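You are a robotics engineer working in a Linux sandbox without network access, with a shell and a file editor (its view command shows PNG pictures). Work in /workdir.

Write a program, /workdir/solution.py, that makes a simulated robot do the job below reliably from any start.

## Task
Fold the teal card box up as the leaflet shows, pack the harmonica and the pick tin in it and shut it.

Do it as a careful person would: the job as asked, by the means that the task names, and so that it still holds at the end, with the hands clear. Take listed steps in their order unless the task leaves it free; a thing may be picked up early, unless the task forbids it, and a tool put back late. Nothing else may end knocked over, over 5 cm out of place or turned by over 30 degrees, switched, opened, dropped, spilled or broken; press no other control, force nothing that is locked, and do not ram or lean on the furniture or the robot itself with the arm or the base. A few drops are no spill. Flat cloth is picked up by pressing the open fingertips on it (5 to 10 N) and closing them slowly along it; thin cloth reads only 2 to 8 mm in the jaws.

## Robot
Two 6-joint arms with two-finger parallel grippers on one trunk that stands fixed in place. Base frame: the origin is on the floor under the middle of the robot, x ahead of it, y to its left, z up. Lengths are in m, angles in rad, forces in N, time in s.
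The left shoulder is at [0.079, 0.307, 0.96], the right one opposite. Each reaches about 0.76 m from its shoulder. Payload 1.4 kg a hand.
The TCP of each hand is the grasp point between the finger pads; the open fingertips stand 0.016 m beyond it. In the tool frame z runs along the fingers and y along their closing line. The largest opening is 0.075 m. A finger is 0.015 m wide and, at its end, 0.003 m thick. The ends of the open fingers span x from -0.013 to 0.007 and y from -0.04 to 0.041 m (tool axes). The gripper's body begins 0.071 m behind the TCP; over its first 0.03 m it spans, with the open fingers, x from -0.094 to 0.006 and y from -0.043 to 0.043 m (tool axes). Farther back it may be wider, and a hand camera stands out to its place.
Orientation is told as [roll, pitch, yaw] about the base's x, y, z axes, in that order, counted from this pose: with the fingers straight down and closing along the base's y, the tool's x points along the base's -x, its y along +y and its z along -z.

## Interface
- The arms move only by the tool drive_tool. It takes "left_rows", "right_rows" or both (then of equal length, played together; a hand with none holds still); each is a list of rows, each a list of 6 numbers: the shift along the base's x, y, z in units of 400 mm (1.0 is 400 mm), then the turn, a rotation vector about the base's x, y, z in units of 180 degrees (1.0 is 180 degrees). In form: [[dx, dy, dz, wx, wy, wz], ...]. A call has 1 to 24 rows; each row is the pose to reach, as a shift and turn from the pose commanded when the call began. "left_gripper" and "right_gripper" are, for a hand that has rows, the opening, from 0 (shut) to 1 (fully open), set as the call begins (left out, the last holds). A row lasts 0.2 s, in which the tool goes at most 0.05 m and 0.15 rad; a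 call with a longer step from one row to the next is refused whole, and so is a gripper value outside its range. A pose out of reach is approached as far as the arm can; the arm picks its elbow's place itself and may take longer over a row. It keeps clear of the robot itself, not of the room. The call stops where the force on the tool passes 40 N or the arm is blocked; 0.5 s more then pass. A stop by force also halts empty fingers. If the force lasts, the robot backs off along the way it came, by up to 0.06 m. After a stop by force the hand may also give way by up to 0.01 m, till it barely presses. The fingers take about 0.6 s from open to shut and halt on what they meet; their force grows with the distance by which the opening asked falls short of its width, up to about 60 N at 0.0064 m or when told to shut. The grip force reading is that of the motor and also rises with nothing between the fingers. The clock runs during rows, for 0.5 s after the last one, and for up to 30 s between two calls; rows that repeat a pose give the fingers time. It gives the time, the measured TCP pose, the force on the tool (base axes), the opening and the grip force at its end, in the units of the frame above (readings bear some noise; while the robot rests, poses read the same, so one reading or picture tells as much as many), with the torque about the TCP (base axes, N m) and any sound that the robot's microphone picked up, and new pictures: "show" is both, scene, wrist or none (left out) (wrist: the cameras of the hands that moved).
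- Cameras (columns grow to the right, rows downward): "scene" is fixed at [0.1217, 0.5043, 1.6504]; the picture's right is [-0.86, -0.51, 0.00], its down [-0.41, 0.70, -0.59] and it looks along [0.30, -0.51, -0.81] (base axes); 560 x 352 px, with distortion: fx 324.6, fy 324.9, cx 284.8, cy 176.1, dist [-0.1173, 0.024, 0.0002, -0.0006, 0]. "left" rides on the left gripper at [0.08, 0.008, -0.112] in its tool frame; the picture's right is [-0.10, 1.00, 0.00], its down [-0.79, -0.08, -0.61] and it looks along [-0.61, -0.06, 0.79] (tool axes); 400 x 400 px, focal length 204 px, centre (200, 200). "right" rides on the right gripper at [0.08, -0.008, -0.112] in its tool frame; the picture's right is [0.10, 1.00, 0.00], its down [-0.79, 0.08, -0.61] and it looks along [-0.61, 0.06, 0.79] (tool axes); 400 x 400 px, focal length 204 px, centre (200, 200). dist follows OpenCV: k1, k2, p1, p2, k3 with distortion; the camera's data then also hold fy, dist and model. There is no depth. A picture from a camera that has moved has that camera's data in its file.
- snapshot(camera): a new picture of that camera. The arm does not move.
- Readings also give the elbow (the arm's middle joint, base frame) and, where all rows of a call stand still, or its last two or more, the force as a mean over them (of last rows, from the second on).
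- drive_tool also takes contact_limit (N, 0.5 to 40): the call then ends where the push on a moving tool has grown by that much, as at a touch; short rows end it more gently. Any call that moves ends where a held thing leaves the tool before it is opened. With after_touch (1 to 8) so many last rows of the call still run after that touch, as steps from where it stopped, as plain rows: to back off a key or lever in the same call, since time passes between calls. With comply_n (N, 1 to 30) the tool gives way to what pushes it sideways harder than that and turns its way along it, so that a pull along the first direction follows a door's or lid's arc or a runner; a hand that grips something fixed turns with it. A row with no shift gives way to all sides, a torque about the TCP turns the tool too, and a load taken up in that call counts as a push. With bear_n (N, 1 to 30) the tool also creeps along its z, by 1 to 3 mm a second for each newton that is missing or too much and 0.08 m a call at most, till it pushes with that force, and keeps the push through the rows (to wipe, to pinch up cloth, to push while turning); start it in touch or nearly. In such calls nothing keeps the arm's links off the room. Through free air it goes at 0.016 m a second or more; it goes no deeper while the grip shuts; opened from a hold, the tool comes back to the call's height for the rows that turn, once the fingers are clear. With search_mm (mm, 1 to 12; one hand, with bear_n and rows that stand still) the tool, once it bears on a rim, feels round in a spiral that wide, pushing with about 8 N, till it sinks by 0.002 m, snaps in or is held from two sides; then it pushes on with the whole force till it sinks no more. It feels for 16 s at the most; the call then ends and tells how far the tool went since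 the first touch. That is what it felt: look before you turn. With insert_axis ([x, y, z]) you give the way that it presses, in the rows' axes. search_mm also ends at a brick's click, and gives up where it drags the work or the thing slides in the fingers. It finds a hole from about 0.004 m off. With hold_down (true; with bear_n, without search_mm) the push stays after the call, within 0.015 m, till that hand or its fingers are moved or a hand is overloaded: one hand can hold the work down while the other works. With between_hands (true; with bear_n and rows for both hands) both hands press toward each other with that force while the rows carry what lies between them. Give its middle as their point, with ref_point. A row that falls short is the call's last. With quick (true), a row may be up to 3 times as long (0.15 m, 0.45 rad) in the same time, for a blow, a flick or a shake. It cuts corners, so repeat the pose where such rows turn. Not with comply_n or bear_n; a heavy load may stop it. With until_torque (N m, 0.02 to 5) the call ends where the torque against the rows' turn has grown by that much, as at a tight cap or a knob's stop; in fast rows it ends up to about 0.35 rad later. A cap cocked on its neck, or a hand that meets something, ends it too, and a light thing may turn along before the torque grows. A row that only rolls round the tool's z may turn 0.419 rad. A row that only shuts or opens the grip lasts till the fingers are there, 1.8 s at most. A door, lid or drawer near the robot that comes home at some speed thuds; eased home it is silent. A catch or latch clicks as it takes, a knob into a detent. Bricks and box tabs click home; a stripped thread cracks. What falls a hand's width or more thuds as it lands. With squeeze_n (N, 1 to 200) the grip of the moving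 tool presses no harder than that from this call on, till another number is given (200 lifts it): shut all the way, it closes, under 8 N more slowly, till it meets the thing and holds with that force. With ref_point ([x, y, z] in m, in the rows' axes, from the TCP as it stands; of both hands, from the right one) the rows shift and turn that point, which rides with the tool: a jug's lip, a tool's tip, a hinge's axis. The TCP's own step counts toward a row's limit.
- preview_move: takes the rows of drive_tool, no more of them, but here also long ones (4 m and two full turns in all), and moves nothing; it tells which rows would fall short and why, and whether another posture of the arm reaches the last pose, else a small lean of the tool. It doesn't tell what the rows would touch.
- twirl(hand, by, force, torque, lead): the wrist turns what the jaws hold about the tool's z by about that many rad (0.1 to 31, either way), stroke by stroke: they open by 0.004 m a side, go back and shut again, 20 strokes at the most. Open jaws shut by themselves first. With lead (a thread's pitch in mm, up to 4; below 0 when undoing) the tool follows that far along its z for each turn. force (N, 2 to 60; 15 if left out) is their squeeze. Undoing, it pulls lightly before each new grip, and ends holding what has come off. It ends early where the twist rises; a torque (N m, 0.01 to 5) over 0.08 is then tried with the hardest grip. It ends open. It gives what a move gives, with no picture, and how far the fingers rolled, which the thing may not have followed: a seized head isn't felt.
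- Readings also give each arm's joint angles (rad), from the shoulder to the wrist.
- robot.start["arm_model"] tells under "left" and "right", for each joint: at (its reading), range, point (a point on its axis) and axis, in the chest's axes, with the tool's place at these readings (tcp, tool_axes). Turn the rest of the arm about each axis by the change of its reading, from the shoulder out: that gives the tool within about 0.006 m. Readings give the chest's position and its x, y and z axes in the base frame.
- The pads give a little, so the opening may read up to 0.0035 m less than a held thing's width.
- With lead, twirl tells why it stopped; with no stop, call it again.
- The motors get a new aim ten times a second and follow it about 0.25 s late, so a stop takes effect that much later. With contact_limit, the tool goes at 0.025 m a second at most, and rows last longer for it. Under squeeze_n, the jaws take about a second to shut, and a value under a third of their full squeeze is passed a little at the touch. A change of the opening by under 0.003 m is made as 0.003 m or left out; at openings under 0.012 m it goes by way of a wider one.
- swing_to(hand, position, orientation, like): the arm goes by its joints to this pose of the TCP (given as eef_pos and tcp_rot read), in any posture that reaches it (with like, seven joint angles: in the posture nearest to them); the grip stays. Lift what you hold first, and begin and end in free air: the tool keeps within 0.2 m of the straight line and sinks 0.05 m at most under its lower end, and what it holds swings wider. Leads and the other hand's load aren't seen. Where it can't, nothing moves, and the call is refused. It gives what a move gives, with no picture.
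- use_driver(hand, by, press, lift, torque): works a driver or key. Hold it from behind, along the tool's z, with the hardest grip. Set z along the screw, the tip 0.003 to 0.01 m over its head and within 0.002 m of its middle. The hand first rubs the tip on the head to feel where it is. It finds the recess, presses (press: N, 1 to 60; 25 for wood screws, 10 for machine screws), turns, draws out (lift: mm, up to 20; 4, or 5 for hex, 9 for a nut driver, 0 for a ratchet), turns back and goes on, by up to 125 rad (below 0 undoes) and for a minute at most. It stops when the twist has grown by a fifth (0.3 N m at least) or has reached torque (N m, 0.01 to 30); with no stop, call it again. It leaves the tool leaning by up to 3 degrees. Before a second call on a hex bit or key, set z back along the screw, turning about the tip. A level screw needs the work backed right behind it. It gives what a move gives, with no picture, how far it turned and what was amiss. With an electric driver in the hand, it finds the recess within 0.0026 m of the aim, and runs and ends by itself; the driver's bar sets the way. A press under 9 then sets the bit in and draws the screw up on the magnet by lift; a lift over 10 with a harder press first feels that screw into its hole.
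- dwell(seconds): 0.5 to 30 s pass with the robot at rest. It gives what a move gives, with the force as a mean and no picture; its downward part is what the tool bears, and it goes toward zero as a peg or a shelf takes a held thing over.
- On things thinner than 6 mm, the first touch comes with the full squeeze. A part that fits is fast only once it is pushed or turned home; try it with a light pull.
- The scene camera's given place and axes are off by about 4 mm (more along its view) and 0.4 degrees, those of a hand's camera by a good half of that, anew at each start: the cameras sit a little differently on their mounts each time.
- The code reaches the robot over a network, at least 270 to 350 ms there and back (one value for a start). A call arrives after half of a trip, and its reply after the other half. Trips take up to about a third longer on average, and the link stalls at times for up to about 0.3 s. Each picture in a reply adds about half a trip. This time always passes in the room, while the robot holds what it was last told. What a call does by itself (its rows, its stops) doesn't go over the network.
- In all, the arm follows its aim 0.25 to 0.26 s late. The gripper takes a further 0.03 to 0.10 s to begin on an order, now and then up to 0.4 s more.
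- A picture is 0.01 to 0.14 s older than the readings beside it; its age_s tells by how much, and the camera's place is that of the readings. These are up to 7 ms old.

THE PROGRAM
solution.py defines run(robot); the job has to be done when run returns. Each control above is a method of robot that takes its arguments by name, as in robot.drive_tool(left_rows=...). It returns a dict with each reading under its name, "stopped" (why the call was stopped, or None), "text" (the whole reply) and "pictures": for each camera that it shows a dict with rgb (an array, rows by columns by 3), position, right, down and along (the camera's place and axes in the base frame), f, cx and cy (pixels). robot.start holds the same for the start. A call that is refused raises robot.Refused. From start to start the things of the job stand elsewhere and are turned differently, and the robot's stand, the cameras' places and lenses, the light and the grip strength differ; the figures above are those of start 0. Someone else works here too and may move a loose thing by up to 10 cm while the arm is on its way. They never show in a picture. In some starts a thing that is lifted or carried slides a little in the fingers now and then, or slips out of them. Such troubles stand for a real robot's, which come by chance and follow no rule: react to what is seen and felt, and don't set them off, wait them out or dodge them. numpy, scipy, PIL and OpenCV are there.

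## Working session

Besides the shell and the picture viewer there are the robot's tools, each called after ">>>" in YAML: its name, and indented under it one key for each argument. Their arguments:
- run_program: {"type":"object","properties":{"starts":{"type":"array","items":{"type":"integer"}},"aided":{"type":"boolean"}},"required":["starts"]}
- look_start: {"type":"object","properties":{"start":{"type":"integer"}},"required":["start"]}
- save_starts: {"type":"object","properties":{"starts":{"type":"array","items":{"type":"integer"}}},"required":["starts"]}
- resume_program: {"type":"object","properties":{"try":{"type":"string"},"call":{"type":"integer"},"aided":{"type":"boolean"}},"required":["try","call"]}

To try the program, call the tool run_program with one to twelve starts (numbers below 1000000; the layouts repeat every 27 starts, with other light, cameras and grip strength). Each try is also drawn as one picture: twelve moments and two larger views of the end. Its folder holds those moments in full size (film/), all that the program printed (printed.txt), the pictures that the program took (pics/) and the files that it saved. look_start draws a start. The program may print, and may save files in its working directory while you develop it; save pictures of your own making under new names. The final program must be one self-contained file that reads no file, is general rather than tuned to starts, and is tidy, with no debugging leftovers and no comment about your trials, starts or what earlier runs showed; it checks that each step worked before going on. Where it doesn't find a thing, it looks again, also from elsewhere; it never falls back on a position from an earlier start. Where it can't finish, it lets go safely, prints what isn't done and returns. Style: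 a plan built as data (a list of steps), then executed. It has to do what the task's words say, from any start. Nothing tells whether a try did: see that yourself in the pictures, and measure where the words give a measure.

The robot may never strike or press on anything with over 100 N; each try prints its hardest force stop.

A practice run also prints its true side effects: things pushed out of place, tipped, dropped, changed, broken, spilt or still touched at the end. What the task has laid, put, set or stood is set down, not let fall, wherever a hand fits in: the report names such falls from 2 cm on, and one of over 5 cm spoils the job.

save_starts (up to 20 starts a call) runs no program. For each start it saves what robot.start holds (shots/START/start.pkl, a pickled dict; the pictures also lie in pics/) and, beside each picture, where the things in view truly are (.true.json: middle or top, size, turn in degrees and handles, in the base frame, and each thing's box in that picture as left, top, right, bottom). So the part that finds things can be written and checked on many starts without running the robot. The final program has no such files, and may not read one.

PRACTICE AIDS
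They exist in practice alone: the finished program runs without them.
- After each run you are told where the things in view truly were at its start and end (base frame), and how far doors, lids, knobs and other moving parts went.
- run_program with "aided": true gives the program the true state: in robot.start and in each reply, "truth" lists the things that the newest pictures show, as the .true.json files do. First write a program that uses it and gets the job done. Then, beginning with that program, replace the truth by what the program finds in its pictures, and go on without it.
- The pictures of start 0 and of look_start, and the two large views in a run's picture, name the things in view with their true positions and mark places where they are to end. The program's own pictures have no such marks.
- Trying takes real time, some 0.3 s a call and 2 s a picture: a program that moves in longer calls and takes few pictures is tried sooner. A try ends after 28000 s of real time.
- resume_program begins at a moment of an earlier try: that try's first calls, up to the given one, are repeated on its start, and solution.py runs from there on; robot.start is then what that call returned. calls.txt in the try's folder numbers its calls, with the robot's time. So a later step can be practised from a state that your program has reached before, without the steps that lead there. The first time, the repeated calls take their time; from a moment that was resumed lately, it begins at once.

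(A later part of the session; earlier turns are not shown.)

>>> run_program:
  starts: [2,24,4,9,21,14]
  aided: true

```text
start 2: the program ran to its end; ended at 733 s after 340 calls; force stops 0; side effects: none; picture: runs/078_start2/film.png
truly, at the start (base frame, m): teal card box middle [0.443, -0.044, 0.751], turned -142.0 degrees; harmonica middle [0.459, 0.218, 0.76], turned 85.0 degrees; teal card box inside top [0.444, -0.046, 0.753], turned -142.0 degrees; pick tin middle [0.456, -0.331, 0.759], turned -96.0 degrees; teal card box right back ear middle [0.405, -0.175, 0.751], turned to 0.0 degrees (shut 90.0, open 0.0); teal card box right side middle [0.356, -0.112, 0.751], turned to -0.0 degrees (shut 90.0, open 0.0); teal card box right lid wing middle [0.461, -0.23, 0.751], turned to 0.0 degrees (shut 90.0, open 0.0); teal card box right front ear middle [0.305, -0.046, 0.751], turned to -0.0 degrees (shut 90.0, open 0.0); teal card box back wall middle [0.492, -0.108, 0.751], turned to -0.0 degrees (shut 90.0, open 0.0); teal card box lid middle [0.538, -0.167, 0.751], turned to -0.0 degrees (shut 90.0, open 0.0); teal card box front wall middle [0.394, 0.019, 0.751], turned to -0.0 degrees (shut 90.0, open 0.0); teal card box lid flap middle [0.581, -0.223, 0.751], turned to 0.0 degrees (shut 90.0, open 0.0); teal card box wall top middle [0.377, 0.04, 0.751], turned to -0.0 degrees (shut 90.0, open 0.0); teal card box inner wall middle [0.361, 0.061, 0.751], turned to -0.0 degrees (shut 90.0, open 0.0); teal card box left back ear middle [0.579, -0.04, 0.751], turned to 0.0 degrees (shut 90.0, open 0.0); teal card box left lid wing middle [0.618, -0.109, 0.751], turned to 0.0 degrees (shut 90.0, open 0.0)
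truly, at the end (base frame, m): teal card box wall top middle [0.393, -0.079, 0.799], turned to 84.3 degrees (shut 90.0, open 0.0); teal card box front wall middle [0.393, -0.083, 0.775], turned to 89.4 degrees (shut 90.0, open 0.0); teal card box lid flap middle [0.393, -0.071, 0.777], turned to 86.0 degrees (shut 90.0, open 0.0); teal card box inner wall middle [0.393, -0.076, 0.776], turned to 94.8 degrees (shut 90.0, open 0.0); teal card box lid middle [0.393, -0.019, 0.797], turned to 93.7 degrees (shut 90.0, open 0.0); teal card box back wall middle [0.393, 0.032, 0.775], turned to 87.4 degrees (shut 90.0, open 0.0); teal card box right side middle [0.48, -0.026, 0.775], turned to 89.4 degrees (shut 90.0, open 0.0); teal card box left lid wing middle [0.312, -0.021, 0.781], turned to 92.5 degrees (shut 90.0, open 0.0); teal card box left side middle [0.306, -0.026, 0.775], turned to 89.4 degrees (shut 90.0, open 0.0); orange t-shirt middle [0.685, 0.319, 0.784], its own corners (two of the hem, then the upper outer ends) [[0.764, 0.323, 0.751], [0.694, 0.311, 0.751], [0.631, 0.414, 0.751], [0.738, 0.257, 0.751]], the middle of its top edge [0.604, 0.331, 0.76], 17% lying open; box leaflet middle [0.807, -0.211, 0.883], turned -97.0 degrees; red plug middle [0.562, -0.491, 0.757], turned 90.0 degrees
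truly, parts that move: teal card box right back ear turns from 90 (shut) to 0 (open) degrees: 0 at the start, -22.3 to 149 on the way, 89.4 at the end; teal card box right side turns from 90 (shut) to 0 (open) degrees: -0 at the start, -0.1 to 144.2 on the way, 89.4 at the end; teal card box right lid wing turns from 90 (shut) to 0 (open) degrees: 0 at the start, 0 to 172 on the way, 92.7 at the end; teal card box right front ear turns from 90 (shut) to 0 (open) degrees: -0 at the start, -22.3 to 143.2 on the way, 89.6 at the end; teal card box back wall turns from 90 (shut) to 0 (open) degrees: -0 at the start, -0.2 to 90.5 on the way, 87.4 at the end; teal card box lid turns from 90 (shut) to 0 (open) degrees: -0 at the start, -1.1 to 93.7 on the way, 93.7 at the end; teal card box front wall turns from 90 (shut) to 0 (open) degrees: -0 at the start, -0 to 95.8 on the way, 89.4 at the end; teal card box lid flap turns from 90 (shut) to 0 (open) degrees: 0 at the start, 0 to 122.7 on the way, 86 at the end
ALL DONE

start 24: the program ran to its end; ended at 636 s after 306 calls; force stops 0; side effects: none; picture: runs/078_start24/film.png
truly, at the start (base frame, m): teal card box middle [0.477, -0.08, 0.751], turned -2.0 degrees; harmonica middle [0.427, 0.28, 0.76], turned -36.0 degrees; teal card box inside top [0.477, -0.078, 0.753], turned -2.0 degrees; pick tin middle [0.435, -0.279, 0.759], turned -88.0 degrees; teal card box left front ear middle [0.364, -0.158, 0.751], turned to -0.0 degrees (shut 90.0, open 0.0); teal card box left side middle [0.367, -0.076, 0.751], turned to -0.0 degrees (shut 90.0, open 0.0); teal card box inner wall middle [0.472, -0.213, 0.751], turned to -0.0 degrees (shut 90.0, open 0.0); teal card box wall top middle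 [0.473, -0.187, 0.751], turned to -0.0 degrees (shut 90.0, open 0.0); teal card box front wall middle [0.474, -0.16, 0.751], turned to -0.0 degrees (shut 90.0, open 0.0); teal card box left lid wing middle [0.384, 0.081, 0.751], turned to 0.0 degrees (shut 90.0, open 0.0); teal card box left back ear middle [0.37, 0.004, 0.751], turned to 0.0 degrees (shut 90.0, open 0.0); teal card box right front ear middle [0.584, -0.166, 0.751], turned to -0.0 degrees (shut 90.0, open 0.0); teal card box back wall middle [0.48, 0.0, 0.751], turned to -0.0 degrees (shut 90.0, open 0.0); teal card box lid middle [0.483, 0.075, 0.751], turned to -0.0 degrees (shut 90.0, open 0.0); teal card box lid flap middle [0.485, 0.146, 0.751], turned to 0.0 degrees (shut 90.0, open 0.0); teal card box right side middle [0.587, -0.084, 0.751], turned to -0.0 degrees (shut 90.0, open 0.0)
truly, at the end (base frame, m): teal card box wall top middle [0.386, -0.085, 0.799], turned to 77.5 degrees (shut 90.0, open 0.0); teal card box lid flap middle [0.386, -0.077, 0.779], turned to 86.6 degrees (shut 90.0, open 0.0); teal card box inner wall middle [0.386, -0.081, 0.777], turned to 101.5 degrees (shut 90.0, open 0.0); teal card box front wall middle [0.386, -0.088, 0.775], turned to 89.5 degrees (shut 90.0, open 0.0); teal card box lid middle [0.388, -0.024, 0.798], turned to 93.1 degrees (shut 90.0, open 0.0); teal card box back wall middle [0.39, 0.026, 0.775], turned to 87.3 degrees (shut 90.0, open 0.0); teal card box right side middle [0.474, -0.035, 0.775], turned to 89.4 degrees (shut 90.0, open 0.0); teal card box left side middle [0.301, -0.028, 0.775], turned to 89.4 degrees (shut 90.0, open 0.0); orange t-shirt middle [0.685, 0.369, 0.784], its own corners (two of the hem, then the upper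 outer ends) [[0.764, 0.373, 0.751], [0.694, 0.361, 0.751], [0.631, 0.464, 0.751], [0.738, 0.307, 0.751]], the middle of its top edge [0.604, 0.381, 0.76], 17% lying open; box leaflet middle [0.818, -0.119, 0.883], turned -99.0 degrees
truly, parts that move: teal card box left front ear turns from 90 (shut) to 0 (open) degrees: -0 at the start, -24.4 to 148.6 on the way, 89.6 at the end; teal card box left side turns from 90 (shut) to 0 (open) degrees: -0 at the start, -0.1 to 145 on the way, 89.4 at the end; teal card box inner wall turns from 90 (shut) to 0 (open) degrees: -0 at the start, -0 to 108.8 on the way, 101.5 at the end; teal card box wall top turns from 90 (shut) to 0 (open) degrees: -0 at the start, -0 to 97.4 on the way, 77.5 at the end; teal card box front wall turns from 90 (shut) to 0 (open) degrees: -0 at the start, -0 to 93.4 on the way, 89.5 at the end; teal card box left lid wing turns from 90 (shut) to 0 (open) degrees: 0 at the start, -0.1 to 172 on the way, 92.4 at the end; teal card box left back ear turns from 90 (shut) to 0 (open) degrees: 0 at the start, -24.4 to 149.8 on the way, 89.4 at the end; teal card box right front ear turns from 90 (shut) to 0 (open) degrees: -0 at the start, -20.6 to 148.8 on the way, 89.6 at the end
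ALL DONE

start 4: the program ran to its end; ended at 622 s after 294 calls; force stops 0; side effects: none; picture: runs/078_start4/film.png
truly, at the start (base frame, m): teal card box middle [0.408, -0.1, 0.751], turned -115.0 degrees; harmonica middle [0.434, 0.149, 0.76], turned -122.0 degrees; teal card box inside top [0.41, -0.1, 0.753], turned -115.0 degrees; pick tin middle [0.441, -0.326, 0.759], turned -82.0 degrees; teal card box right side middle [0.362, -0.2, 0.751], turned to -0.0 degrees (shut 90.0, open 0.0); teal card box right front ear middle [0.288, -0.165, 0.751], turned to -0.0 degrees (shut 90.0, open 0.0); teal card box right back ear middle [0.435, -0.233, 0.751], turned to 0.0 degrees (shut 90.0, open 0.0); teal card box front wall middle [0.335, -0.066, 0.751], turned to -0.0 degrees (shut 90.0, open 0.0); teal card box wall top middle [0.311, -0.055, 0.751], turned to -0.0 degrees (shut 90.0, open 0.0); teal card box right lid wing middle [0.511, -0.255, 0.751], turned to 0.0 degrees (shut 90.0, open 0.0); teal card box inner wall middle [0.287, -0.044, 0.751], turned to -0.0 degrees (shut 90.0, open 0.0); teal card box back wall middle [0.481, -0.133, 0.751], turned to -0.0 degrees (shut 90.0, open 0.0); teal card box lid middle [0.55, -0.164, 0.751], turned to -0.0 degrees (shut 90.0, open 0.0); teal card box left side middle [0.454, 0.001, 0.751], turned to -0.0 degrees (shut 90.0, open 0.0); teal card box left front ear middle [0.379, 0.035, 0.751], turned to -0.0 degrees (shut 90.0, open 0.0); teal card box left back ear middle [0.527, -0.033, 0.751], turned to 0.0 degrees (shut 90.0, open 0.0)
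truly, at the end (base frame, m): teal card box middle [0.388, -0.025, 0.751], turned 1.0 degrees; teal card box wall top middle [0.389, -0.078, 0.799], turned to 87.0 degrees (shut 90.0, open 0.0); teal card box lid flap middle [0.389, -0.07, 0.782], turned to 88.3 degrees (shut 90.0, open 0.0); teal card box front wall middle [0.389, -0.081, 0.775], turned to 89.4 degrees (shut 90.0, open 0.0); teal card box lid middle [0.388, -0.017, 0.8], turned to 91.1 degrees (shut 90.0, open 0.0); teal card box inner wall middle [0.389, -0.074, 0.776], turned to 92.1 degrees (shut 90.0, open 0.0); teal card box back wall middle [0.387, 0.033, 0.775], turned to 87.2 degrees (shut 90.0, open 0.0); teal card box right side middle [0.475, -0.023, 0.775], turned to 89.4 degrees (shut 90.0, open 0.0); teal card box left side middle [0.301, -0.026, 0.775], turned to 89.4 degrees (shut 90.0, open 0.0); orange t-shirt middle [0.684, 0.319, 0.784], its own corners (two of the hem, then the upper outer ends) [[0.764, 0.324, 0.751], [0.693, 0.311, 0.751], [0.631, 0.414, 0.751], [0.738, 0.258, 0.751]], the middle of its top edge [0.604, 0.331, 0.76], 17% lying open; box leaflet middle [0.786, -0.051, 0.883], turned -94.0 degrees
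truly, parts that move: teal card box right side turns from 90 (shut) to 0 (open) degrees: -0 at the start, -0 to 145.5 on the way, 89.4 at the end; teal card box right front ear turns from 90 (shut) to 0 (open) degrees: -0 at the start, -25.9 to 148.1 on the way, 89.6 at the end; teal card box right back ear turns from 90 (shut) to 0 (open) degrees: 0 at the start, -25.9 to 149.8 on the way, 89.4 at the end; teal card box front wall turns from 90 (shut) to 0 (open) degrees: -0 at the start, -0 to 92.4 on the way, 89.4 at the end; teal card box wall top turns from 90 (shut) to 0 (open) degrees: -0 at the start, -0 to 98.9 on the way, 87 at the end; teal card box right lid wing turns from 90 (shut) to 0 (open) degrees: 0 at the start, 0 to 172 on the way, 93.1 at the end; teal card box inner wall turns from 90 (shut) to 0 (open) degrees: -0 at the start, -0 to 108 on the way, 92.1 at the end; teal card box back wall turns from 90 (shut) to 0 (open) degrees: -0 at the start, -0.9 to 90.5 on the way, 87.2 at the end
ALL DONE

start 9: the program ran to its end; ended at 624 s after 291 calls; force stops 0; side effects: none; picture: runs/078_start9/film.png
truly, at the start (base frame, m): teal card box middle [0.485, -0.03, 0.751], turned -108.0 degrees; harmonica middle [0.451, 0.216, 0.76], turned -29.0 degrees; teal card box inside top [0.487, -0.031, 0.753], turned -108.0 degrees; pick tin middle [0.405, -0.237, 0.759], turned -103.0 degrees; red plug middle [0.562, -0.483, 0.757], turned 90.0 degrees; red plug middle [0.562, -0.441, 0.757], turned 90.0 degrees; green plug middle [0.562, -0.524, 0.757], turned 90.0 degrees; green plug middle [0.562, -0.566, 0.757], turned 90.0 degrees; teal card box right front ear middle [0.373, -0.109, 0.751], turned to -0.0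 degrees (shut 90.0, open 0.0); teal card box right side middle [0.451, -0.135, 0.751], turned to -0.0 degrees (shut 90.0, open 0.0); teal card box left front ear middle [0.442, 0.1, 0.751], turned to -0.0 degrees (shut 90.0, open 0.0)
truly, at the end (base frame, m): teal card box wall top middle [0.392, -0.072, 0.799], turned to 86.8 degrees (shut 90.0, open 0.0); teal card box front wall middle [0.392, -0.075, 0.775], turned to 89.4 degrees (shut 90.0, open 0.0); teal card box lid flap middle [0.392, -0.064, 0.778], turned to 86.0 degrees (shut 90.0, open 0.0); teal card box inner wall middle [0.392, -0.068, 0.776], turned to 92.3 degrees (shut 90.0, open 0.0); teal card box lid middle [0.392, -0.012, 0.798], turned to 93.6 degrees (shut 90.0, open 0.0); teal card box back wall middle [0.392, 0.039, 0.775], turned to 87.4 degrees (shut 90.0, open 0.0); teal card box right side middle [0.479, -0.019, 0.775], turned to 89.4 degrees (shut 90.0, open 0.0); teal card box left lid wing middle [0.311, -0.013, 0.781], turned to 91.9 degrees (shut 90.0, open 0.0); teal card box left side middle [0.305, -0.018, 0.775], turned to 89.4 degrees (shut 90.0, open 0.0); orange t-shirt middle [0.685, 0.369, 0.784], its own corners (two of the hem, then the upper outer ends) [[0.764, 0.373, 0.751], [0.694, 0.361, 0.751], [0.631, 0.464, 0.751], [0.738, 0.307, 0.751]], the middle of its top edge [0.604, 0.381, 0.76], 17% lying open; red plug middle [0.562, -0.441, 0.757], turned 90.0 degrees; box leaflet middle [0.865, 0.013, 0.883], turned -84.0 degrees
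truly, parts that move: teal card box right front ear turns from 90 (shut) to 0 (open) degrees: -0 at the start, -23.2 to 149.1 on the way, 89.6 at the end; teal card box right side turns from 90 (shut) to 0 (open) degrees: -0 at the start, -0.1 to 144.5 on the way, 89.4 at the end; teal card box left front ear turns from 90 (shut) to 0 (open) degrees: -0 at the start, -11.6 to 146.7 on the way, 89.6 at the end; teal card box left side turns from 90 (shut) to 0 (open) degrees: -0 at the start, -0 to 140.1 on the way, 89.4 at the end; teal card box inner wall turns from 90 (shut) to 0 (open) degrees: -0 at the start, -0 to 107.3 on the way, 92.3 at the end; teal card box wall top turns from 90 (shut) to 0 (open) degrees: -0 at the start, -0 to 98.5 on the way, 86.8 at the end; teal card box front wall turns from 90 (shut) to 0 (open) degrees: -0 at the start, -0 to 92.6 on the way, 89.4 at the end; teal card box left back ear turns from 90 (shut) to 0 (open) degrees: 0 at the start, -11.6 to 151.2 on the way, 89.4 at the end
ALL DONE

start 21: the program ran to its end; ended at 744 s after 350 calls; force stops 0; side effects: none; picture: runs/078_start21/film.png
truly, at the start (base frame, m): teal card box middle [0.447, 0.012, 0.751], turned 129.0 degrees; harmonica middle [0.423, 0.273, 0.76], turned 93.0 degrees; teal card box inside top [0.445, 0.011, 0.753], turned 129.0 degrees; pick tin middle [0.436, -0.249, 0.759], turned -126.0 degrees; teal card box left lid wing middle [0.386, -0.164, 0.751], turned to 0.0 degrees (shut 90.0, open 0.0); teal card box lid flap middle [0.271, -0.13, 0.751], turned to 0.0 degrees (shut 90.0, open 0.0); teal card box lid middle [0.326, -0.086, 0.751], turned to -0.0 degrees (shut 90.0, open 0.0); teal card box left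 back ear middle [0.454, -0.124, 0.751], turned to 0.0 degrees (shut 90.0, open 0.0); teal card box right back ear middle [0.316, 0.047, 0.751], turned to 0.0 degrees (shut 90.0, open 0.0); teal card box right side middle [0.377, 0.097, 0.751], turned to -0.0 degrees (shut 90.0, open 0.0); teal card box back wall middle [0.384, -0.039, 0.751], turned to -0.0 degrees (shut 90.0, open 0.0); teal card box right lid wing middle [0.262, -0.011, 0.751], turned to 0.0 degrees (shut 90.0, open 0.0); teal card box right front ear middle [0.442, 0.149, 0.751], turned to -0.0 degrees (shut 90.0, open 0.0); teal card box left side middle [0.516, -0.074, 0.751], turned to -0.0 degrees (shut 90.0, open 0.0); teal card box front wall middle [0.509, 0.062, 0.751], turned to -0.0 degrees (shut 90.0, open 0.0); teal card box wall top middle [0.53, 0.079, 0.751], turned to -0.0 degrees (shut 90.0, open 0.0)
truly, at the end (base frame, m): teal card box wall top middle [0.383, -0.08, 0.799], turned to 87.6 degrees (shut 90.0, open 0.0); teal card box front wall middle [0.383, -0.083, 0.775], turned to 89.4 degrees (shut 90.0, open 0.0); teal card box inner wall middle [0.383, -0.076, 0.776], turned to 91.6 degrees (shut 90.0, open 0.0); teal card box lid flap middle [0.383, -0.072, 0.775], turned to 84.8 degrees (shut 90.0, open 0.0); teal card box lid middle [0.384, -0.02, 0.796], turned to 94.8 degrees (shut 90.0, open 0.0); teal card box back wall middle [0.385, 0.031, 0.775], turned to 87.5 degrees (shut 90.0, open 0.0); teal card box right side middle [0.471, -0.028, 0.775], turned to 89.9 degrees (shut 90.0, open 0.0); teal card box left side middle [0.297, -0.025, 0.775], turned to 89.6 degrees (shut 90.0, open 0.0); box leaflet middle [0.761, -0.071, 0.883], turned -103.0 degrees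; orange t-shirt middle [0.635, 0.369, 0.784], its own corners (two of the hem, then the upper outer ends) [[0.714, 0.373, 0.751], [0.644, 0.361, 0.751], [0.581, 0.464, 0.751], [0.688, 0.307, 0.751]], the middle of its top edge [0.554, 0.381, 0.76], 17% lying open
truly, parts that move: teal card box left lid wing turns from 90 (shut) to 0 (open) degrees: 0 at the start, 0 to 172 on the way, 94 at the end; teal card box lid flap turns from 90 (shut) to 0 (open) degrees: 0 at the start, 0 to 129.3 on the way, 84.8 at the end; teal card box lid turns from 90 (shut) to 0 (open) degrees: -0 at the start, -1.7 to 94.9 on the way, 94.8 at the end; teal card box left back ear turns from 90 (shut) to 0 (open) degrees: 0 at the start, -73.3 to 149.1 on the way, 89.4 at the end; teal card box right back ear turns from 90 (shut) to 0 (open) degrees: 0 at the start, -19.8 to 151.2 on the way, 89.4 at the end; teal card box right side turns from 90 (shut) to 0 (open) degrees: -0 at the start, -0.1 to 143.3 on the way, 89.9 at the end; teal card box back wall turns from 90 (shut) to 0 (open) degrees: -0 at the start, -0.8 to 90.5 on the way, 87.5 at the end; teal card box right lid wing turns from 90 (shut) to 0 (open) degrees: 0 at the start, -0.1 to 172 on the way, 93 at the end
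pack the pick tin: the fingers missed the pick tin
ALL DONE

start 14: the program ran to its end; ended at 661 s after 310 calls; force stops 0; side effects: none; picture: runs/078_start14/film.png
truly, at the start (base frame, m): teal card box middle [0.443, -0.025, 0.751], turned -62.0 degrees; harmonica middle [0.379, 0.299, 0.76], turned 38.0 degrees; teal card box inside top [0.444, -0.024, 0.753], turned -62.0 degrees; pick tin middle [0.388, -0.229, 0.759], turned -90.0 degrees; teal card box inner wall middle [0.325, -0.088, 0.751], turned to -0.0 degrees (shut 90.0, open 0.0); teal card box wall top middle [0.348, -0.075, 0.751], turned to -0.0 degrees (shut 90.0, open 0.0); teal card box left front ear middle [0.318, 0.034, 0.751], turned to -0.0 degrees (shut 90.0, open 0.0); teal card box left side middle [0.391, 0.072, 0.751], turned to -0.0 degrees (shut 90.0, open 0.0); teal card box front wall middle [0.372, -0.063, 0.751], turned to -0.0 degrees (shut 90.0, open 0.0); teal card box right front ear middle [0.421, -0.161, 0.751], turned to -0.0 degrees (shut 90.0, open 0.0); teal card box left back ear middle [0.462, 0.109, 0.751], turned to 0.0 degrees (shut 90.0, open 0.0); teal card box right side middle [0.494, -0.123, 0.751], turned to -0.0 degrees (shut 90.0, open 0.0); teal card box left lid wing middle [0.536, 0.136, 0.751], turned to 0.0 degrees (shut 90.0, open 0.0); teal card box back wall middle [0.514, 0.012, 0.751], turned to -0.0 degrees (shut 90.0, open 0.0); teal card box right back ear middle [0.565, -0.085, 0.751], turned to 0.0 degrees (shut 90.0, open 0.0); teal card box lid middle [0.58, 0.047, 0.751], turned to -0.0 degrees (shut 90.0, open 0.0)
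truly, at the end (base frame, m): teal card box wall top middle [0.384, -0.072, 0.799], turned to 78.0 degrees (shut 90.0, open 0.0); teal card box front wall middle [0.384, -0.075, 0.775], turned to 89.5 degrees (shut 90.0, open 0.0); teal card box inner wall middle [0.384, -0.068, 0.777], turned to 101.0 degrees (shut 90.0, open 0.0); teal card box lid flap middle [0.384, -0.064, 0.776], turned to 85.2 degrees (shut 90.0, open 0.0); teal card box lid middle [0.386, -0.011, 0.797], turned to 94.5 degrees (shut 90.0, open 0.0); teal card box back wall middle [0.387, 0.039, 0.775], turned to 87.5 degrees (shut 90.0, open 0.0); teal card box right side middle [0.472, -0.02, 0.775], turned to 89.6 degrees (shut 90.0, open 0.0); teal card box left side middle [0.299, -0.016, 0.775], turned to 89.6 degrees (shut 90.0, open 0.0); box leaflet middle [0.819, 0.004, 0.883], turned -86.0 degrees; orange t-shirt middle [0.635, 0.419, 0.784], its own corners (two of the hem, then the upper outer ends) [[0.714, 0.423, 0.751], [0.644, 0.411, 0.751], [0.581, 0.514, 0.751], [0.688, 0.357, 0.751]], the middle of its top edge [0.554, 0.431, 0.76], 17% lying open; red patch lead middle [0.641, -0.412, 0.753]
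truly, parts that move: teal card box inner wall turns from 90 (shut) to 0 (open) degrees: -0 at the start, -0 to 107.1 on the way, 101 at the end; teal card box wall top turns from 90 (shut) to 0 (open) degrees: -0 at the start, -0 to 97.8 on the way, 78 at the end; teal card box left front ear turns from 90 (shut) to 0 (open) degrees: -0 at the start, -27.1 to 149 on the way, 89.6 at the end; teal card box left side turns from 90 (shut) to 0 (open) degrees: -0 at the start, -0 to 145.9 on the way, 89.6 at the end; teal card box front wall turns from 90 (shut) to 0 (open) degrees: -0 at the start, -0 to 92.3 on the way, 89.5 at the end; teal card box right front ear turns from 90 (shut) to 0 (open) degrees: -0 at the start, -13.8 to 148.7 on the way, 89.6 at the end; teal card box left back ear turns from 90 (shut) to 0 (open) degrees: 0 at the start, -27 to 149.4 on the way, 89.4 at the end; teal card box right side turns from 90 (shut) to 0 (open) degrees: -0 at the start, -0.1 to 141.1 on the way, 89.6 at the end
ALL DONE
```

```bash
cd /workdir; cat > v/S <<'E'
#!/bin/bash
# S run : steps that were repeated, troubles, and the wall top's angle over time
for d in /workdir/runs/$1*; do echo "## $(basename $d) $(grep '^==' $d/log.txt | sed 's/== \[[0-9]*\] //;s/ (real.*//' | uniq -c | awk '$1>1{$1=$1; printf "%s; ",$0}') wt: $(grep TRUE $d/log.txt | grep -o 'wt=[0-9]*' | cut -c4- | uniq | tr '\n' ' ')"; grep -E 'PRINT|REFUSED|Traceback|passed its limit|out of reach|blocked|thud' $d/log.txt | grep -v 'ALL DONE' | cut -c1-200; done
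E
chmod +x v/S; v/S 078; for s in 24 14; do grep -B7 -A3 "heard" runs/078_start$s/log.txt | cut -c1-110; done; awk '/== .*pack the pick/{p=1} p' runs/078_start21/log.txt | head -24 | cut -c1-120
```

```text
## 078_start14 2 lay the blank in place; 3 fold the right wing;  wt: 52 90 78 
## 078_start2 2 lay the blank in place; 3 lock the inner wall; 2 shut the lid;  wt: 32 48 87 86 85 84 
## 078_start21 5 lay the blank in place; 2 fold the left side up; 2 fold the left wing; 2 pack the pick tin;  wt: 51 89 88 
PRINT pack the pick tin: the fingers missed the pick tin
## 078_start24 4 lay the blank in place; 2 lock the inner wall;  wt: 35 51 88 78 77 78 
## 078_start4 2 lay the blank in place;  wt: 52 89 88 87 
## 078_start9 2 lay the blank in place;  wt: 44 88 87 
#184 374s r 25,-33,14 aim 21,-29,17 f 0,0,-5 w28.4 | 
#185 375s r 24,-38,14 aim 21,-38,13 f 0,0,-4 w22.6 | 
#186 377s r 21,-42,15 aim 21,-47,11 f 0,0,-3 w8.4 | 
#187 378s r 21,-42,15 aim 21,-47,11 f 0,0,-3 w8.4 | 
#188 381s l -62,-42,53 aim -62,-43,49 f 0,0,0 w0.0 | 
#189 382s l -65,-43,47 aim -62,-43,48 f 0,0,-10 w0.0 | 
#190 384s l -66,-44,45 aim -62,-43,48 f 0,0,-22 w0.0 | 
#191 386s r 24,-45,12 aim 21,-47,11 f 0,0,-3 w12.5 |  heard: click, click
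#192 388s l -75,-45,70 aim -76,-43,72 f 0,0,0 w0.0 | 
#193 389s r 22,-46,13 aim 21,-47,11 f 0,0,0 w12.5 | 
#194 391s r 21,-45,12 aim 21,-47,11 f 0,0,0 w75.1 | 
#174 352s r 21,-37,15 aim 21,-38,13 f 0,0,-4 w20.5 |  stopped in row 3 (right hand): the held thing left the t
#175 353s l -131,-31,107 aim -130,-30,110 f 0,0,0 w0.0 | r 21,-37,14 aim 21,-38,13 f 0,0,-4 w20.5 | 
#176 355s r 19,-42,14 aim 21,-47,11 f 0,0,-3 w8.4 | 
#177 357s r 19,-42,14 aim 21,-47,11 f 0,0,-3 w8.4 | 
#178 359s l -62,-41,53 aim -62,-43,49 f 0,0,0 w0.0 | 
#179 361s l -64,-42,48 aim -62,-43,48 f 0,0,-10 w0.0 | 
#180 363s l -66,-43,46 aim -62,-43,48 f 0,0,-22 w0.0 | 
#181 365s r 22,-46,11 aim 21,-47,11 f 0,0,-3 w12.4 |  heard: click, click
#182 367s l -77,-44,70 aim -76,-43,72 f 0,0,0 w0.0 | 
#183 368s r 22,-48,10 aim 21,-47,11 f 0,0,0 w12.4 | 
#184 370s r 22,-46,11 aim 21,-47,11 f 0,0,0 w75.0 | 
== [291] pack the pick tin (real 805s)
#292 628s l -340,-30,178 aim -340,-33,180 f 0,0,0 w0.0 | 
#293 631s r 251,79,78 aim 253,79,75 f 0,0,0 w74.7 | 
   SPOT #294 pick tin 1.05 at 426,-256 0 true 436,-249,759 -126.0 tilt 0
#295 634s r 255,78,8 aim 255,77,4 f 0,0,0 w74.7 | 
#296 636s r 256,77,5 aim 255,77,4 f 0,0,0 w0.0 | 
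PRINT pack the pick tin: the fingers missed the pick tin
#297 637s l -340,-31,178 aim -340,-33,180 f 0,0,0 w0.0 | r 256,77,5 aim 255,77,4 f 0,0,0 w0.0 | 
#298 639s l -340,-32,178 aim -340,-33,180 f 0,0,0 w25.9 | r 256,77,5 aim 255,77,4 f 0,0,0 w25.9 | 
#299 641s l -340,-32,178 aim -340,-33,180 f 0,0,0 w25.9 | r 257,75,127 aim 255,77,130 f 0,0,0 w25.9 | 
#300 645s l -91,71,178 aim -90,69,180 f 0,0,0 w0.0 | r 94,9,177 aim 90,10,180 f 0,0,0 w0.0 | 
   TRUE (359,0,-90.0) rs=89 ls=90 rfe=90 rbe=86 lbe=85 fw=89 wt=88 iw=91 lf=60 rlw=93 llw=94  
   err (-9.2,-1.1,-0.4) lf+4 [0.8s] share 0.94
== [302] pack the pick tin (real 828s)
#303 650s l -340,-31,180 aim -341,-32,180 f 0,0,0 w0.0 | 
#304 653s r 252,79,78 aim 254,78,75 f 0,0,0 w74.9 | 
   SPOT #305 pick tin 1.09 at 370,-196 0 true 380,-191,759 -124.0 tilt 0
#306 656s r 195,23,78 aim 195,22,75 f 0,0,0 w74.9 | 
   SPOT #307 pick tin 1.09 at 370,-194 0 true 380,-191,759 -124.0 tilt 0
#308 658s r 193,23,6 aim 193,22,4 f 0,0,0 w74.9 | 
#309 661s r 193,23,6 aim 193,22,4 f 0,0,0 w48.4 | 
#310 663s r 44,-7,62 aim 45,-6,64 f 0,0,0 w48.4 | 
#311 666s r 45,-6,3 aim 45,-6,0 f 0,0,-2 w48.4 | 
#312 668s r 46,-7,1 aim 45,-6,0 f 0,0,-2 w58.5 | 
```

```bash
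cd /workdir; ls; wc -l v/p[1-6]_*.py v/dev.py; cat v/mk v/L v/S
```

```text
__pycache__
pics
runs
shots
solution.py
start0
v
w
  299 v/p1_arms.py
  108 v/p2_card.py
  296 v/p3_sight.py
  191 v/p4_job.py
  569 v/p5_steps.py
   89 v/p6_plan.py
  149 v/dev.py
 1701 total
#!/bin/bash
cd /workdir; cat v/p[1-6]_*.py v/dev.py > solution.py; [ -f v/exp.py ] && cat v/exp.py >> solution.py; echo "CFG.update($1)" >> solution.py; python3 -m py_compile solution.py
#!/bin/bash
# L run [grep-pattern] : log of a run
for d in /workdir/runs/$1*; do echo "##### $d"; grep -E "${2:-.}" $d/log.txt | cut -c1-${3:-190}; done
#!/bin/bash
# S run : steps that were repeated, troubles, and the wall top's angle over time
for d in /workdir/runs/$1*; do echo "## $(basename $d) $(grep '^==' $d/log.txt | sed 's/== \[[0-9]*\] //;s/ (real.*//' | uniq -c | awk '$1>1{$1=$1; printf "%s; ",$0}') wt: $(grep TRUE $d/log.txt | grep -o 'wt=[0-9]*' | cut -c4- | uniq | tr '\n' ' ')"; grep -E 'PRINT|REFUSED|Traceback|passed its limit|out of reach|blocked|thud' $d/log.txt | grep -v 'ALL DONE' | cut -c1-200; done
```

```bash
cd /workdir; cat v/p1_arms.py v/p2_card.py
```

```text
"""Folds the teal card box as its leaflet shows, packs the harmonica and the pick tin, and shuts it.

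The box frame has its origin on the table under the middle of the box's base, X toward its right
side and Y toward its lid. The steps give their ways in that frame, in mm, degrees and N. All else
is in the robot's base frame, in m and rad.
"""
import re
from collections import namedtuple
from contextlib import suppress
from functools import partial

import cv2
import numpy as np
from scipy.ndimage import map_coordinates
from scipy.optimize import least_squares
from scipy.spatial.transform import Rotation

TABLE = 0.75
HANDS = ('left', 'right')
SIDE = {'left': -1, 'right': 1}
OTHER = {'left': 'right', 'right': 'left'}


class Hitch(Exception):
    """A step could not be carried through."""


# ---------------------------------------------------------------- geometry

def vec(values):
    return np.array(values, float)


def norm(v):
    return np.linalg.norm(v, axis=-1)


def unit(v):
    v = vec(v)
    return v / (norm(v)[..., None] + 1e-12)


def cos_sin(degrees):
    return np.cos(np.radians(degrees)), np.sin(np.radians(degrees))


def wrap(angle, period=360):
    return (angle + period / 2) % period - period / 2


def turn(rotation_vector):
    return cv2.Rodrigues(vec(rotation_vector))[0]


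def turn_of(rot):
    return Rotation.from_matrix(rot).as_rotvec()


def rot_x(degrees):
    return turn([np.radians(degrees), 0, 0])


def rot_y(degrees):
    return turn([0, np.radians(degrees), 0])


def rot_z(degrees):
    return turn([0, 0, np.radians(degrees)])


def leaning(toward, degrees):
    """The turn that tips the vertical toward a level direction."""
    return turn(unit([-toward[1], toward[0], 0]) * np.radians(degrees))


# ---------------------------------------------------------------- arms

JOINTS = [0, 1, 3, 4, 5, 6]
STIFFNESS = vec([80, 75, 75, 10.5, 10.3, 10.3])  # N m per rad
EASY_POSTURE = vec([0, 0.3, 1.6, 1.2, 1.57, 0])
LEAST_ELBOW_BEND = 0.72
MAX_OPENING = 0.075
DOWN = np.diag([-1.0, 1, -1])
TIP = vec([-0.002, 0, 0.016])
NO_FORCE = np.zeros(3)

# `spot`, a point in the tool's axes, is to be at `point` and to push with `force`.
Pose = namedtuple('Pose', 'point rot force spot', defaults=(NO_FORCE, TIP))


def fingertip(opening):
    """The tip of one finger at an opening from 0 to 1, whose sign picks the finger."""
    return TIP + [0, opening * MAX_OPENING / 2, 0]


def about(pose, spot):
    """The same pose, told by another spot of the tool."""
    return pose._replace(point=pose.point + pose.rot @ (spot - pose.spot), spot=spot)


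def between(a, b, share):
    a = about(a, b.spot)
    rot = turn(turn_of(b.rot @ a.rot.T) * share) @ a.rot
    return Pose(a.point + (b.point - a.point) * share, rot, a.force + (b.force - a.force) * share, b.spot)


def rows_needed(a, b, step, turn_step):
    push = norm(b.force - a.force)
    shift = max(norm(about(a, spot).point - about(b, spot).point) for spot in (b.spot, np.zeros(3)))
    angle = norm(turn_of(b.rot @ a.rot.T))
    return max(1, int(np.ceil(max((shift + push * 0.004) / step, (angle + push * 0.02) / turn_step))))


def read_pose(reading, hand):
    rot = Rotation.from_euler('xyz', reading[hand + '_tcp_rot']).as_matrix() @ DOWN
    return Pose(vec(reading[hand + '_eef_pos']), rot, spot=np.zeros(3))


def read_joints(reading, hand):
    return vec(reading[hand + '_joint angles'])[JOINTS]


class Arm:
    """One arm's kinematics, and what calibration has found out about it."""

    def __init__(self, model, chest):
        self.at = vec(model['at'])[JOINTS]
        self.low, self.high = (vec(model['range'])[JOINTS] + [0.03, -0.03]).T
        self.low[2] = LEAST_ELBOW_BEND
        self.pivots = vec(model['point'])[JOINTS] + chest
        self.axes = unit(model['axis'])[JOINTS]
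        self.tcp = vec(model['tcp']) + chest
        self.tool = Rotation.from_matrix(vec(model['tool_axes']).T).as_matrix()
        self.offset = np.zeros(6)  # true joint angles less their readings
        self.mount = np.zeros(3)  # the hand camera's true place less the given one

    def forward(self, joints, spot=np.zeros(3)):
        """The place of a spot of the tool, the tool's axes, and their Jacobian."""
        rot, shift, axes, pivots = np.eye(3), np.zeros(3), [], []
        for axis, pivot, angle in zip(self.axes, self.pivots, joints - self.at):
            axes.append(rot @ axis)
            pivots.append(rot @ pivot + shift)
            local = turn(axis * angle)
            rot, shift = rot @ local, shift + rot @ (pivot - local @ pivot)
        point = rot @ (self.tcp + self.tool @ spot) + shift
        return point, rot @ self.tool, np.r_[np.cross(axes, point - vec(pivots)).T, vec(axes).T]

    def solve(self, pose, joints=EASY_POSTURE):
        """Joint readings for a true pose, and by how much they miss it. The turn gives way first."""
        weight = vec([1, 1, 1, 0.04, 0.04, 0.04])
        for _ in range(80):
            point, rot, jacobian = self.forward(joints + self.offset, pose.spot)
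            error = np.r_[pose.point - point, turn_of(pose.rot @ rot.T)] * weight
            jacobian *= weight[:, None]
            for _ in range(3):
                step = np.linalg.solve(jacobian.T @ jacobian + 1e-5 * np.eye(6), jacobian.T @ error)
                blocked = ((joints <= self.low) & (step < 0)) | ((joints >= self.high) & (step > 0))
                if not blocked.any():
                    break
                jacobian[:, blocked] = 0
            if abs(step).max() < 2e-4:
                break
            joints = np.clip(joints + step * min(1, 0.25 / abs(step).max()), self.low, self.high)
        return joints, norm(error)

    def commands(self, poses, joints):
        """The TCP poses to command for true poses: they lead the soft joints by the force wanted."""
        result = []
        for pose in poses:
            joints, _ = self.solve(pose, np.clip(joints, self.low, self.high))
            lead = self.forward(joints, pose.spot)[2][:3].T @ pose.force / STIFFNESS
            point, rot, _ = self.forward(np.clip(joints + lead, self.low, self.high))
            result.append(Pose(point, rot, spot=np.zeros(3)))
        return result

    def correction(self, joints, offset):
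        """The turn and shift from where the hand is read to where it is."""
        (point, rot, _), (true_point, true_rot, _) = self.forward(joints), self.forward(joints + offset)
        change = true_rot @ rot.T
        return change, true_point - change @ point


class Hands:
    """Moves both hands along ways given by true poses."""

    def __init__(self, robot):
        self.robot, self.reading = robot, robot.start
        chest = vec(robot.start['chest position'])
        self.arm = {hand: Arm(robot.start['arm_model'][hand], chest) for hand in HANDS}
        self.command = {hand: read_pose(self.reading, hand) for hand in HANDS}
        self.aim = dict(self.command)
        self.adrift = set(HANDS)  # hands whose commanded pose is not known exactly
        self.clicks = 0

    def call(self, control, **arguments):
        self.reading = {**self.reading, **getattr(self.robot, control)(**arguments)}
        self.clicks += sum(line.count('click') for line in self.reading['text'].split('\n') if 'heard' in line)
        return self.reading

    def width(self, hand):
        return self.reading[hand + '_width']

    def true_pose(self, hand, spot=TIP):
        arm, pose = self.arm[hand], read_pose(self.reading, hand)
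        change, shift = arm.correction(read_joints(self.reading, hand), arm.offset)
        return about(pose._replace(point=change @ pose.point + shift, rot=change @ pose.rot), spot)

    def swing(self, hand, pose):
        """Goes to a pose through free air; tells whether the robot would."""
        command, = self.arm[hand].commands([pose], EASY_POSTURE)
        angles = Rotation.from_matrix(command.rot @ DOWN).as_euler('xyz')
        try:
            self.call('swing_to', hand=hand, position=command.point.tolist(), orientation=angles.tolist())
        except self.robot.Refused:
            return False
        self.command[hand], self.aim[hand] = command, pose
        self.adrift.discard(hand)
        if self.reading['stopped']:
            self.lose_track()
        return not self.reading['stopped']

    def lose_track(self, hands=HANDS):
        self.command.update({hand: read_pose(self.reading, hand) for hand in hands})

    def move(self, ways, grips=None, step=0.03, hold=0, carrying=False):
        """Takes each hand straight from pose to pose of its way, the hands keeping pace."""
        rows = {hand: [] for hand in ways}
        for index in range(max(map(len, ways.values()))):
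            goals = {hand: way[min(index, len(way) - 1)] for hand, way in ways.items()}
            count = max(rows_needed(self.aim[hand], goal, step, 0.135) for hand, goal in goals.items())
            for hand, goal in goals.items():
                rows[hand] += [between(self.aim[hand], goal, (k + 1) / count) for k in range(count)]
            self.aim.update(goals)
        rows = {hand: poses + poses[-1:] * hold for hand, poses in rows.items()}
        options = {hand + '_gripper': float(opening) for hand, opening in (grips or {}).items()}
        rest = self.drive(rows, options)
        if rest and not carrying:
            rest = self.drive({hand: rows.get(hand, [self.aim[hand]] * rest)[-rest:] for hand in HANDS}, options)
        if rest:
            self.aim = {hand: self.true_pose(hand) for hand in HANDS}
            raise Hitch(self.reading['stopped'] or 'a hand could not get there')

    def drive(self, rows, options):
        """Sends rows of true poses; returns how many of them a stop has left undone."""
        commands = {hand: self.arm[hand].commands(poses, read_joints(self.reading, hand))
                    for hand, poses in rows.items()}
        total = len(next(iter(rows.values())))
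        queue, last = [], dict(self.command)
        for index in range(total):
            count = max(rows_needed(last[hand], commands[hand][index], 0.049, 0.148) for hand in rows)
            for k in range(count):
                queue.append((index, {hand: between(last[hand], commands[hand][index], (k + 1) / count)
                                      for hand in rows}))
            last = queue[-1][1]
        for first in range(0, len(queue), 23):
            batch = queue[first:first + 23]
            arguments = dict(options)
            for hand in rows:
                start = self.command[hand]
                arguments[hand + '_rows'] = [
                    np.r_[(row[hand].point - start.point) / 0.4, turn_of(row[hand].rot @ start.rot.T) / np.pi].tolist()
                    for _, row in batch]
            reply = self.call('drive_tool', **arguments)
            self.command.update(batch[-1][1])
            short = 'hand out of reach' in reply['text']
            if reply['stopped'] or short:
                self.lose_track(HANDS if reply['stopped'] else rows)
                self.adrift.update(rows if short else ())
                row = re.search(r'(?:stopped in|the arm can:) row (\d+)', reply['text'])
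                return total - batch[min(int(row[1]), len(batch)) - 1 if row else 0][0]
        return 0

    def grip(self, grips, hold=3):
        self.move({hand: [self.aim[hand]] for hand in grips}, grips, hold=hold)

    def steer(self, directions, most=10, beyond=np.inf):
        """Pushes harder or softer along directions until the hands are level with their aims."""
        for _ in range(4):
            ways = {}
            for hand, direction in directions.items():
                aim = self.aim[hand]
                short = (aim.point - self.true_pose(hand, aim.spot).point) @ direction
                if not -beyond < short < 0.0012:
                    along = direction @ self.arm[hand].forward(read_joints(self.reading, hand), aim.spot)[2][:3]
                    force = aim.force + direction * 0.9 * short / (along @ (along / STIFFNESS))
                    ways[hand] = [aim._replace(force=force * min(1, most / norm(force)))]
            if not ways:
                break
            self.move(ways, hold=1)

    def settle(self, *hands):
        """Lets the next move start from where the fingertips have got to."""
        for hand in hands:
            self.aim[hand] = about(self.aim[hand], TIP)._replace(point=self.true_pose(hand).point)

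    def risen(self, hand, height=0.08):
        """The way that eases a hand's push and takes it straight up."""
        pose = about(self.aim[hand], TIP)._replace(force=NO_FORCE)
        return [pose, pose._replace(point=np.r_[pose.point[:2], max(pose.point[2], TABLE + height)])]


# ---------------------------------------------------------------- the card box

THICKNESS = 0.0016
Panel = namedtuple('Panel', 'parent crease axis outline')


def mirrored(outline):
    return [(-x, y) for x, y in outline[::-1]]


def across(half):
    return half + mirrored(half)


SIDE_WALL = [(86.5, -53.3), (134, -53.3), (134, 53.3), (86.5, 53.3)]
FRONT_EAR = [(89, -53.3), (89, -111.6), (122.3, -111.6), (132.2, -92), (132.2, -53.3)]
BACK_EAR = [(89, 53.3), (131.8, 53.3), (131.8, 87.4), (122.1, 106.5), (89, 106.5)]
WING = [(82, 108), (90, 110), (99.5, 117.9), (109.4, 130.7), (120.8, 151.8), (120.8, 184.2), (82, 200.2)]
PANELS = {
    'base': Panel(None, (0, 0), (1, 0), across([(86.5, -56.5), (86.5, 56.7)])),
    'right side': Panel('base', (86.5, 0), (0, -1), SIDE_WALL),
    'left side': Panel('base', (-86.5, 0), (0, 1), mirrored(SIDE_WALL)),
    'right front ear': Panel('right side', (110, -53.3), (-1, 0), FRONT_EAR),
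    'left front ear': Panel('left side', (-110, -53.3), (-1, 0), mirrored(FRONT_EAR)),
    'right back ear': Panel('right side', (110, 53.3), (1, 0), BACK_EAR),
    'left back ear': Panel('left side', (-110, 53.3), (1, 0), mirrored(BACK_EAR)),
    'front wall': Panel('base', (0, -56.5), (-1, 0), across([(87, -103.8), (87, -56.5)])),
    'wall top': Panel('front wall', (0, -103.8), (-1, 0), across([(84.5, -110.5), (84.5, -103.8)])),
    'inner wall': Panel('wall top', (0, -110.5), (-1, 0), across([(81.5, -155.5), (84.4, -110.5)])),
    'back wall': Panel('base', (0, 56.7), (1, 0), across([(87, 56.7), (87, 103.6)])),
    'lid': Panel('back wall', (0, 103.6), (1, 0), across([(83, 103.6), (83, 206.8)])),
    'lid flap': Panel('lid', (0, 206.8), (1, 0), across([(77.3, 206.8), (65.6, 245.2)])),
    'right lid wing': Panel('lid', (82, 155), (0, -1), WING),
    'left lid wing': Panel('lid', (-82, 155), (0, 1), mirrored(WING)),
}
NAMES = list(PANELS)
BLANK_MIDDLE = vec([0, 0.044, 0])

# The box's state is a vector: x, y, yaw, and then the angle of each panel's crease.
SLOT = {name: 2 + index for index, name in enumerate(NAMES) if index}
LOCKED = {'left side': 89, 'right side': 89, 'left front ear': 90, 'right front ear': 90,
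          'front wall': 89.5, 'wall top': 87, 'inner wall': 92}


def flat_blank(x, y, yaw):
    return np.r_[x, y, yaw, np.zeros(len(SLOT))]


def refolded(state, angles):
    state = state.copy()
    for panel, angle in angles.items():
        state[SLOT[panel]] = np.radians(angle)
    return state


def is_standing(state):
    """Whether the front wall stands upright, which it only does with the inner wall locked."""
    return state[SLOT['front wall']] > np.radians(80)


def panel_frames(state):
    """The turn and shift of each panel from its place in the flat blank."""
    rots, shifts = [turn([0, 0, state[2]])], [vec([state[0], state[1], TABLE + THICKNESS / 2])]
    for name in NAMES[1:]:
        panel = PANELS[name]
        parent, crease = NAMES.index(panel.parent), vec([*panel.crease, 0]) / 1000
        local = turn(vec([*panel.axis, 0]) * state[SLOT[name]])
        rots.append(rots[parent] @ local)
        shifts.append(shifts[parent] + rots[parent] @ (crease - local @ crease))
    return vec(rots), vec(shifts)


def placed(frames, points, owners):
    return np.einsum('nij,nj->ni', frames[0][owners], points) + frames[1][owners]


def sample_edges():
    """Points along all panels' outlines, their outward normals, their panels, and the panels' bounds."""
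    points, normals, owners, bounds = [], [], [], []
    for index, name in enumerate(NAMES):
        outline, lines = vec(PANELS[name].outline) / 1000, []
        for a, b in zip(outline, np.roll(outline, -1, 0)):
            normal = unit([b[1] - a[1], a[0] - b[0]])
            lines.append([*normal, normal @ a])
            for x, y in np.linspace(a, b, max(1, int(norm(b - a) / 0.004)) + 2)[1:-1]:
                if name == 'inner wall' and normal[1] < -0.99:
                    y = -0.1574 if 0.032 < abs(x) < 0.064 else -0.1544  # the two tabs
                points.append([x, y, 0])
                normals.append([*normal, 0])
                owners.append(index)
        bounds.append(vec(lines))
    return vec(points), vec(normals), np.array(owners), bounds


EDGE, EDGE_NORMAL, EDGE_OWNER, BOUNDS = sample_edges()


def cast(frames, origin, rays):
    """The distance along each ray to each panel, infinite where it misses."""
    distances = np.full((len(rays), len(NAMES)), np.inf)
    for index, (rot, shift, bounds) in enumerate(zip(*frames, BOUNDS)):
        start, local = (origin - shift) @ rot, rays @ rot
        length = -start[2] / np.where(abs(local[:, 2]) < 1e-9, 1e-9, local[:, 2])
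        inside = ((start[:2] + local[:, :2] * length[:, None]) @ bounds[:, :2].T < bounds[:, 2] + 3e-4).all(1)
        distances[inside & (length > 0), index] = length[inside & (length > 0)]
    return distances
```

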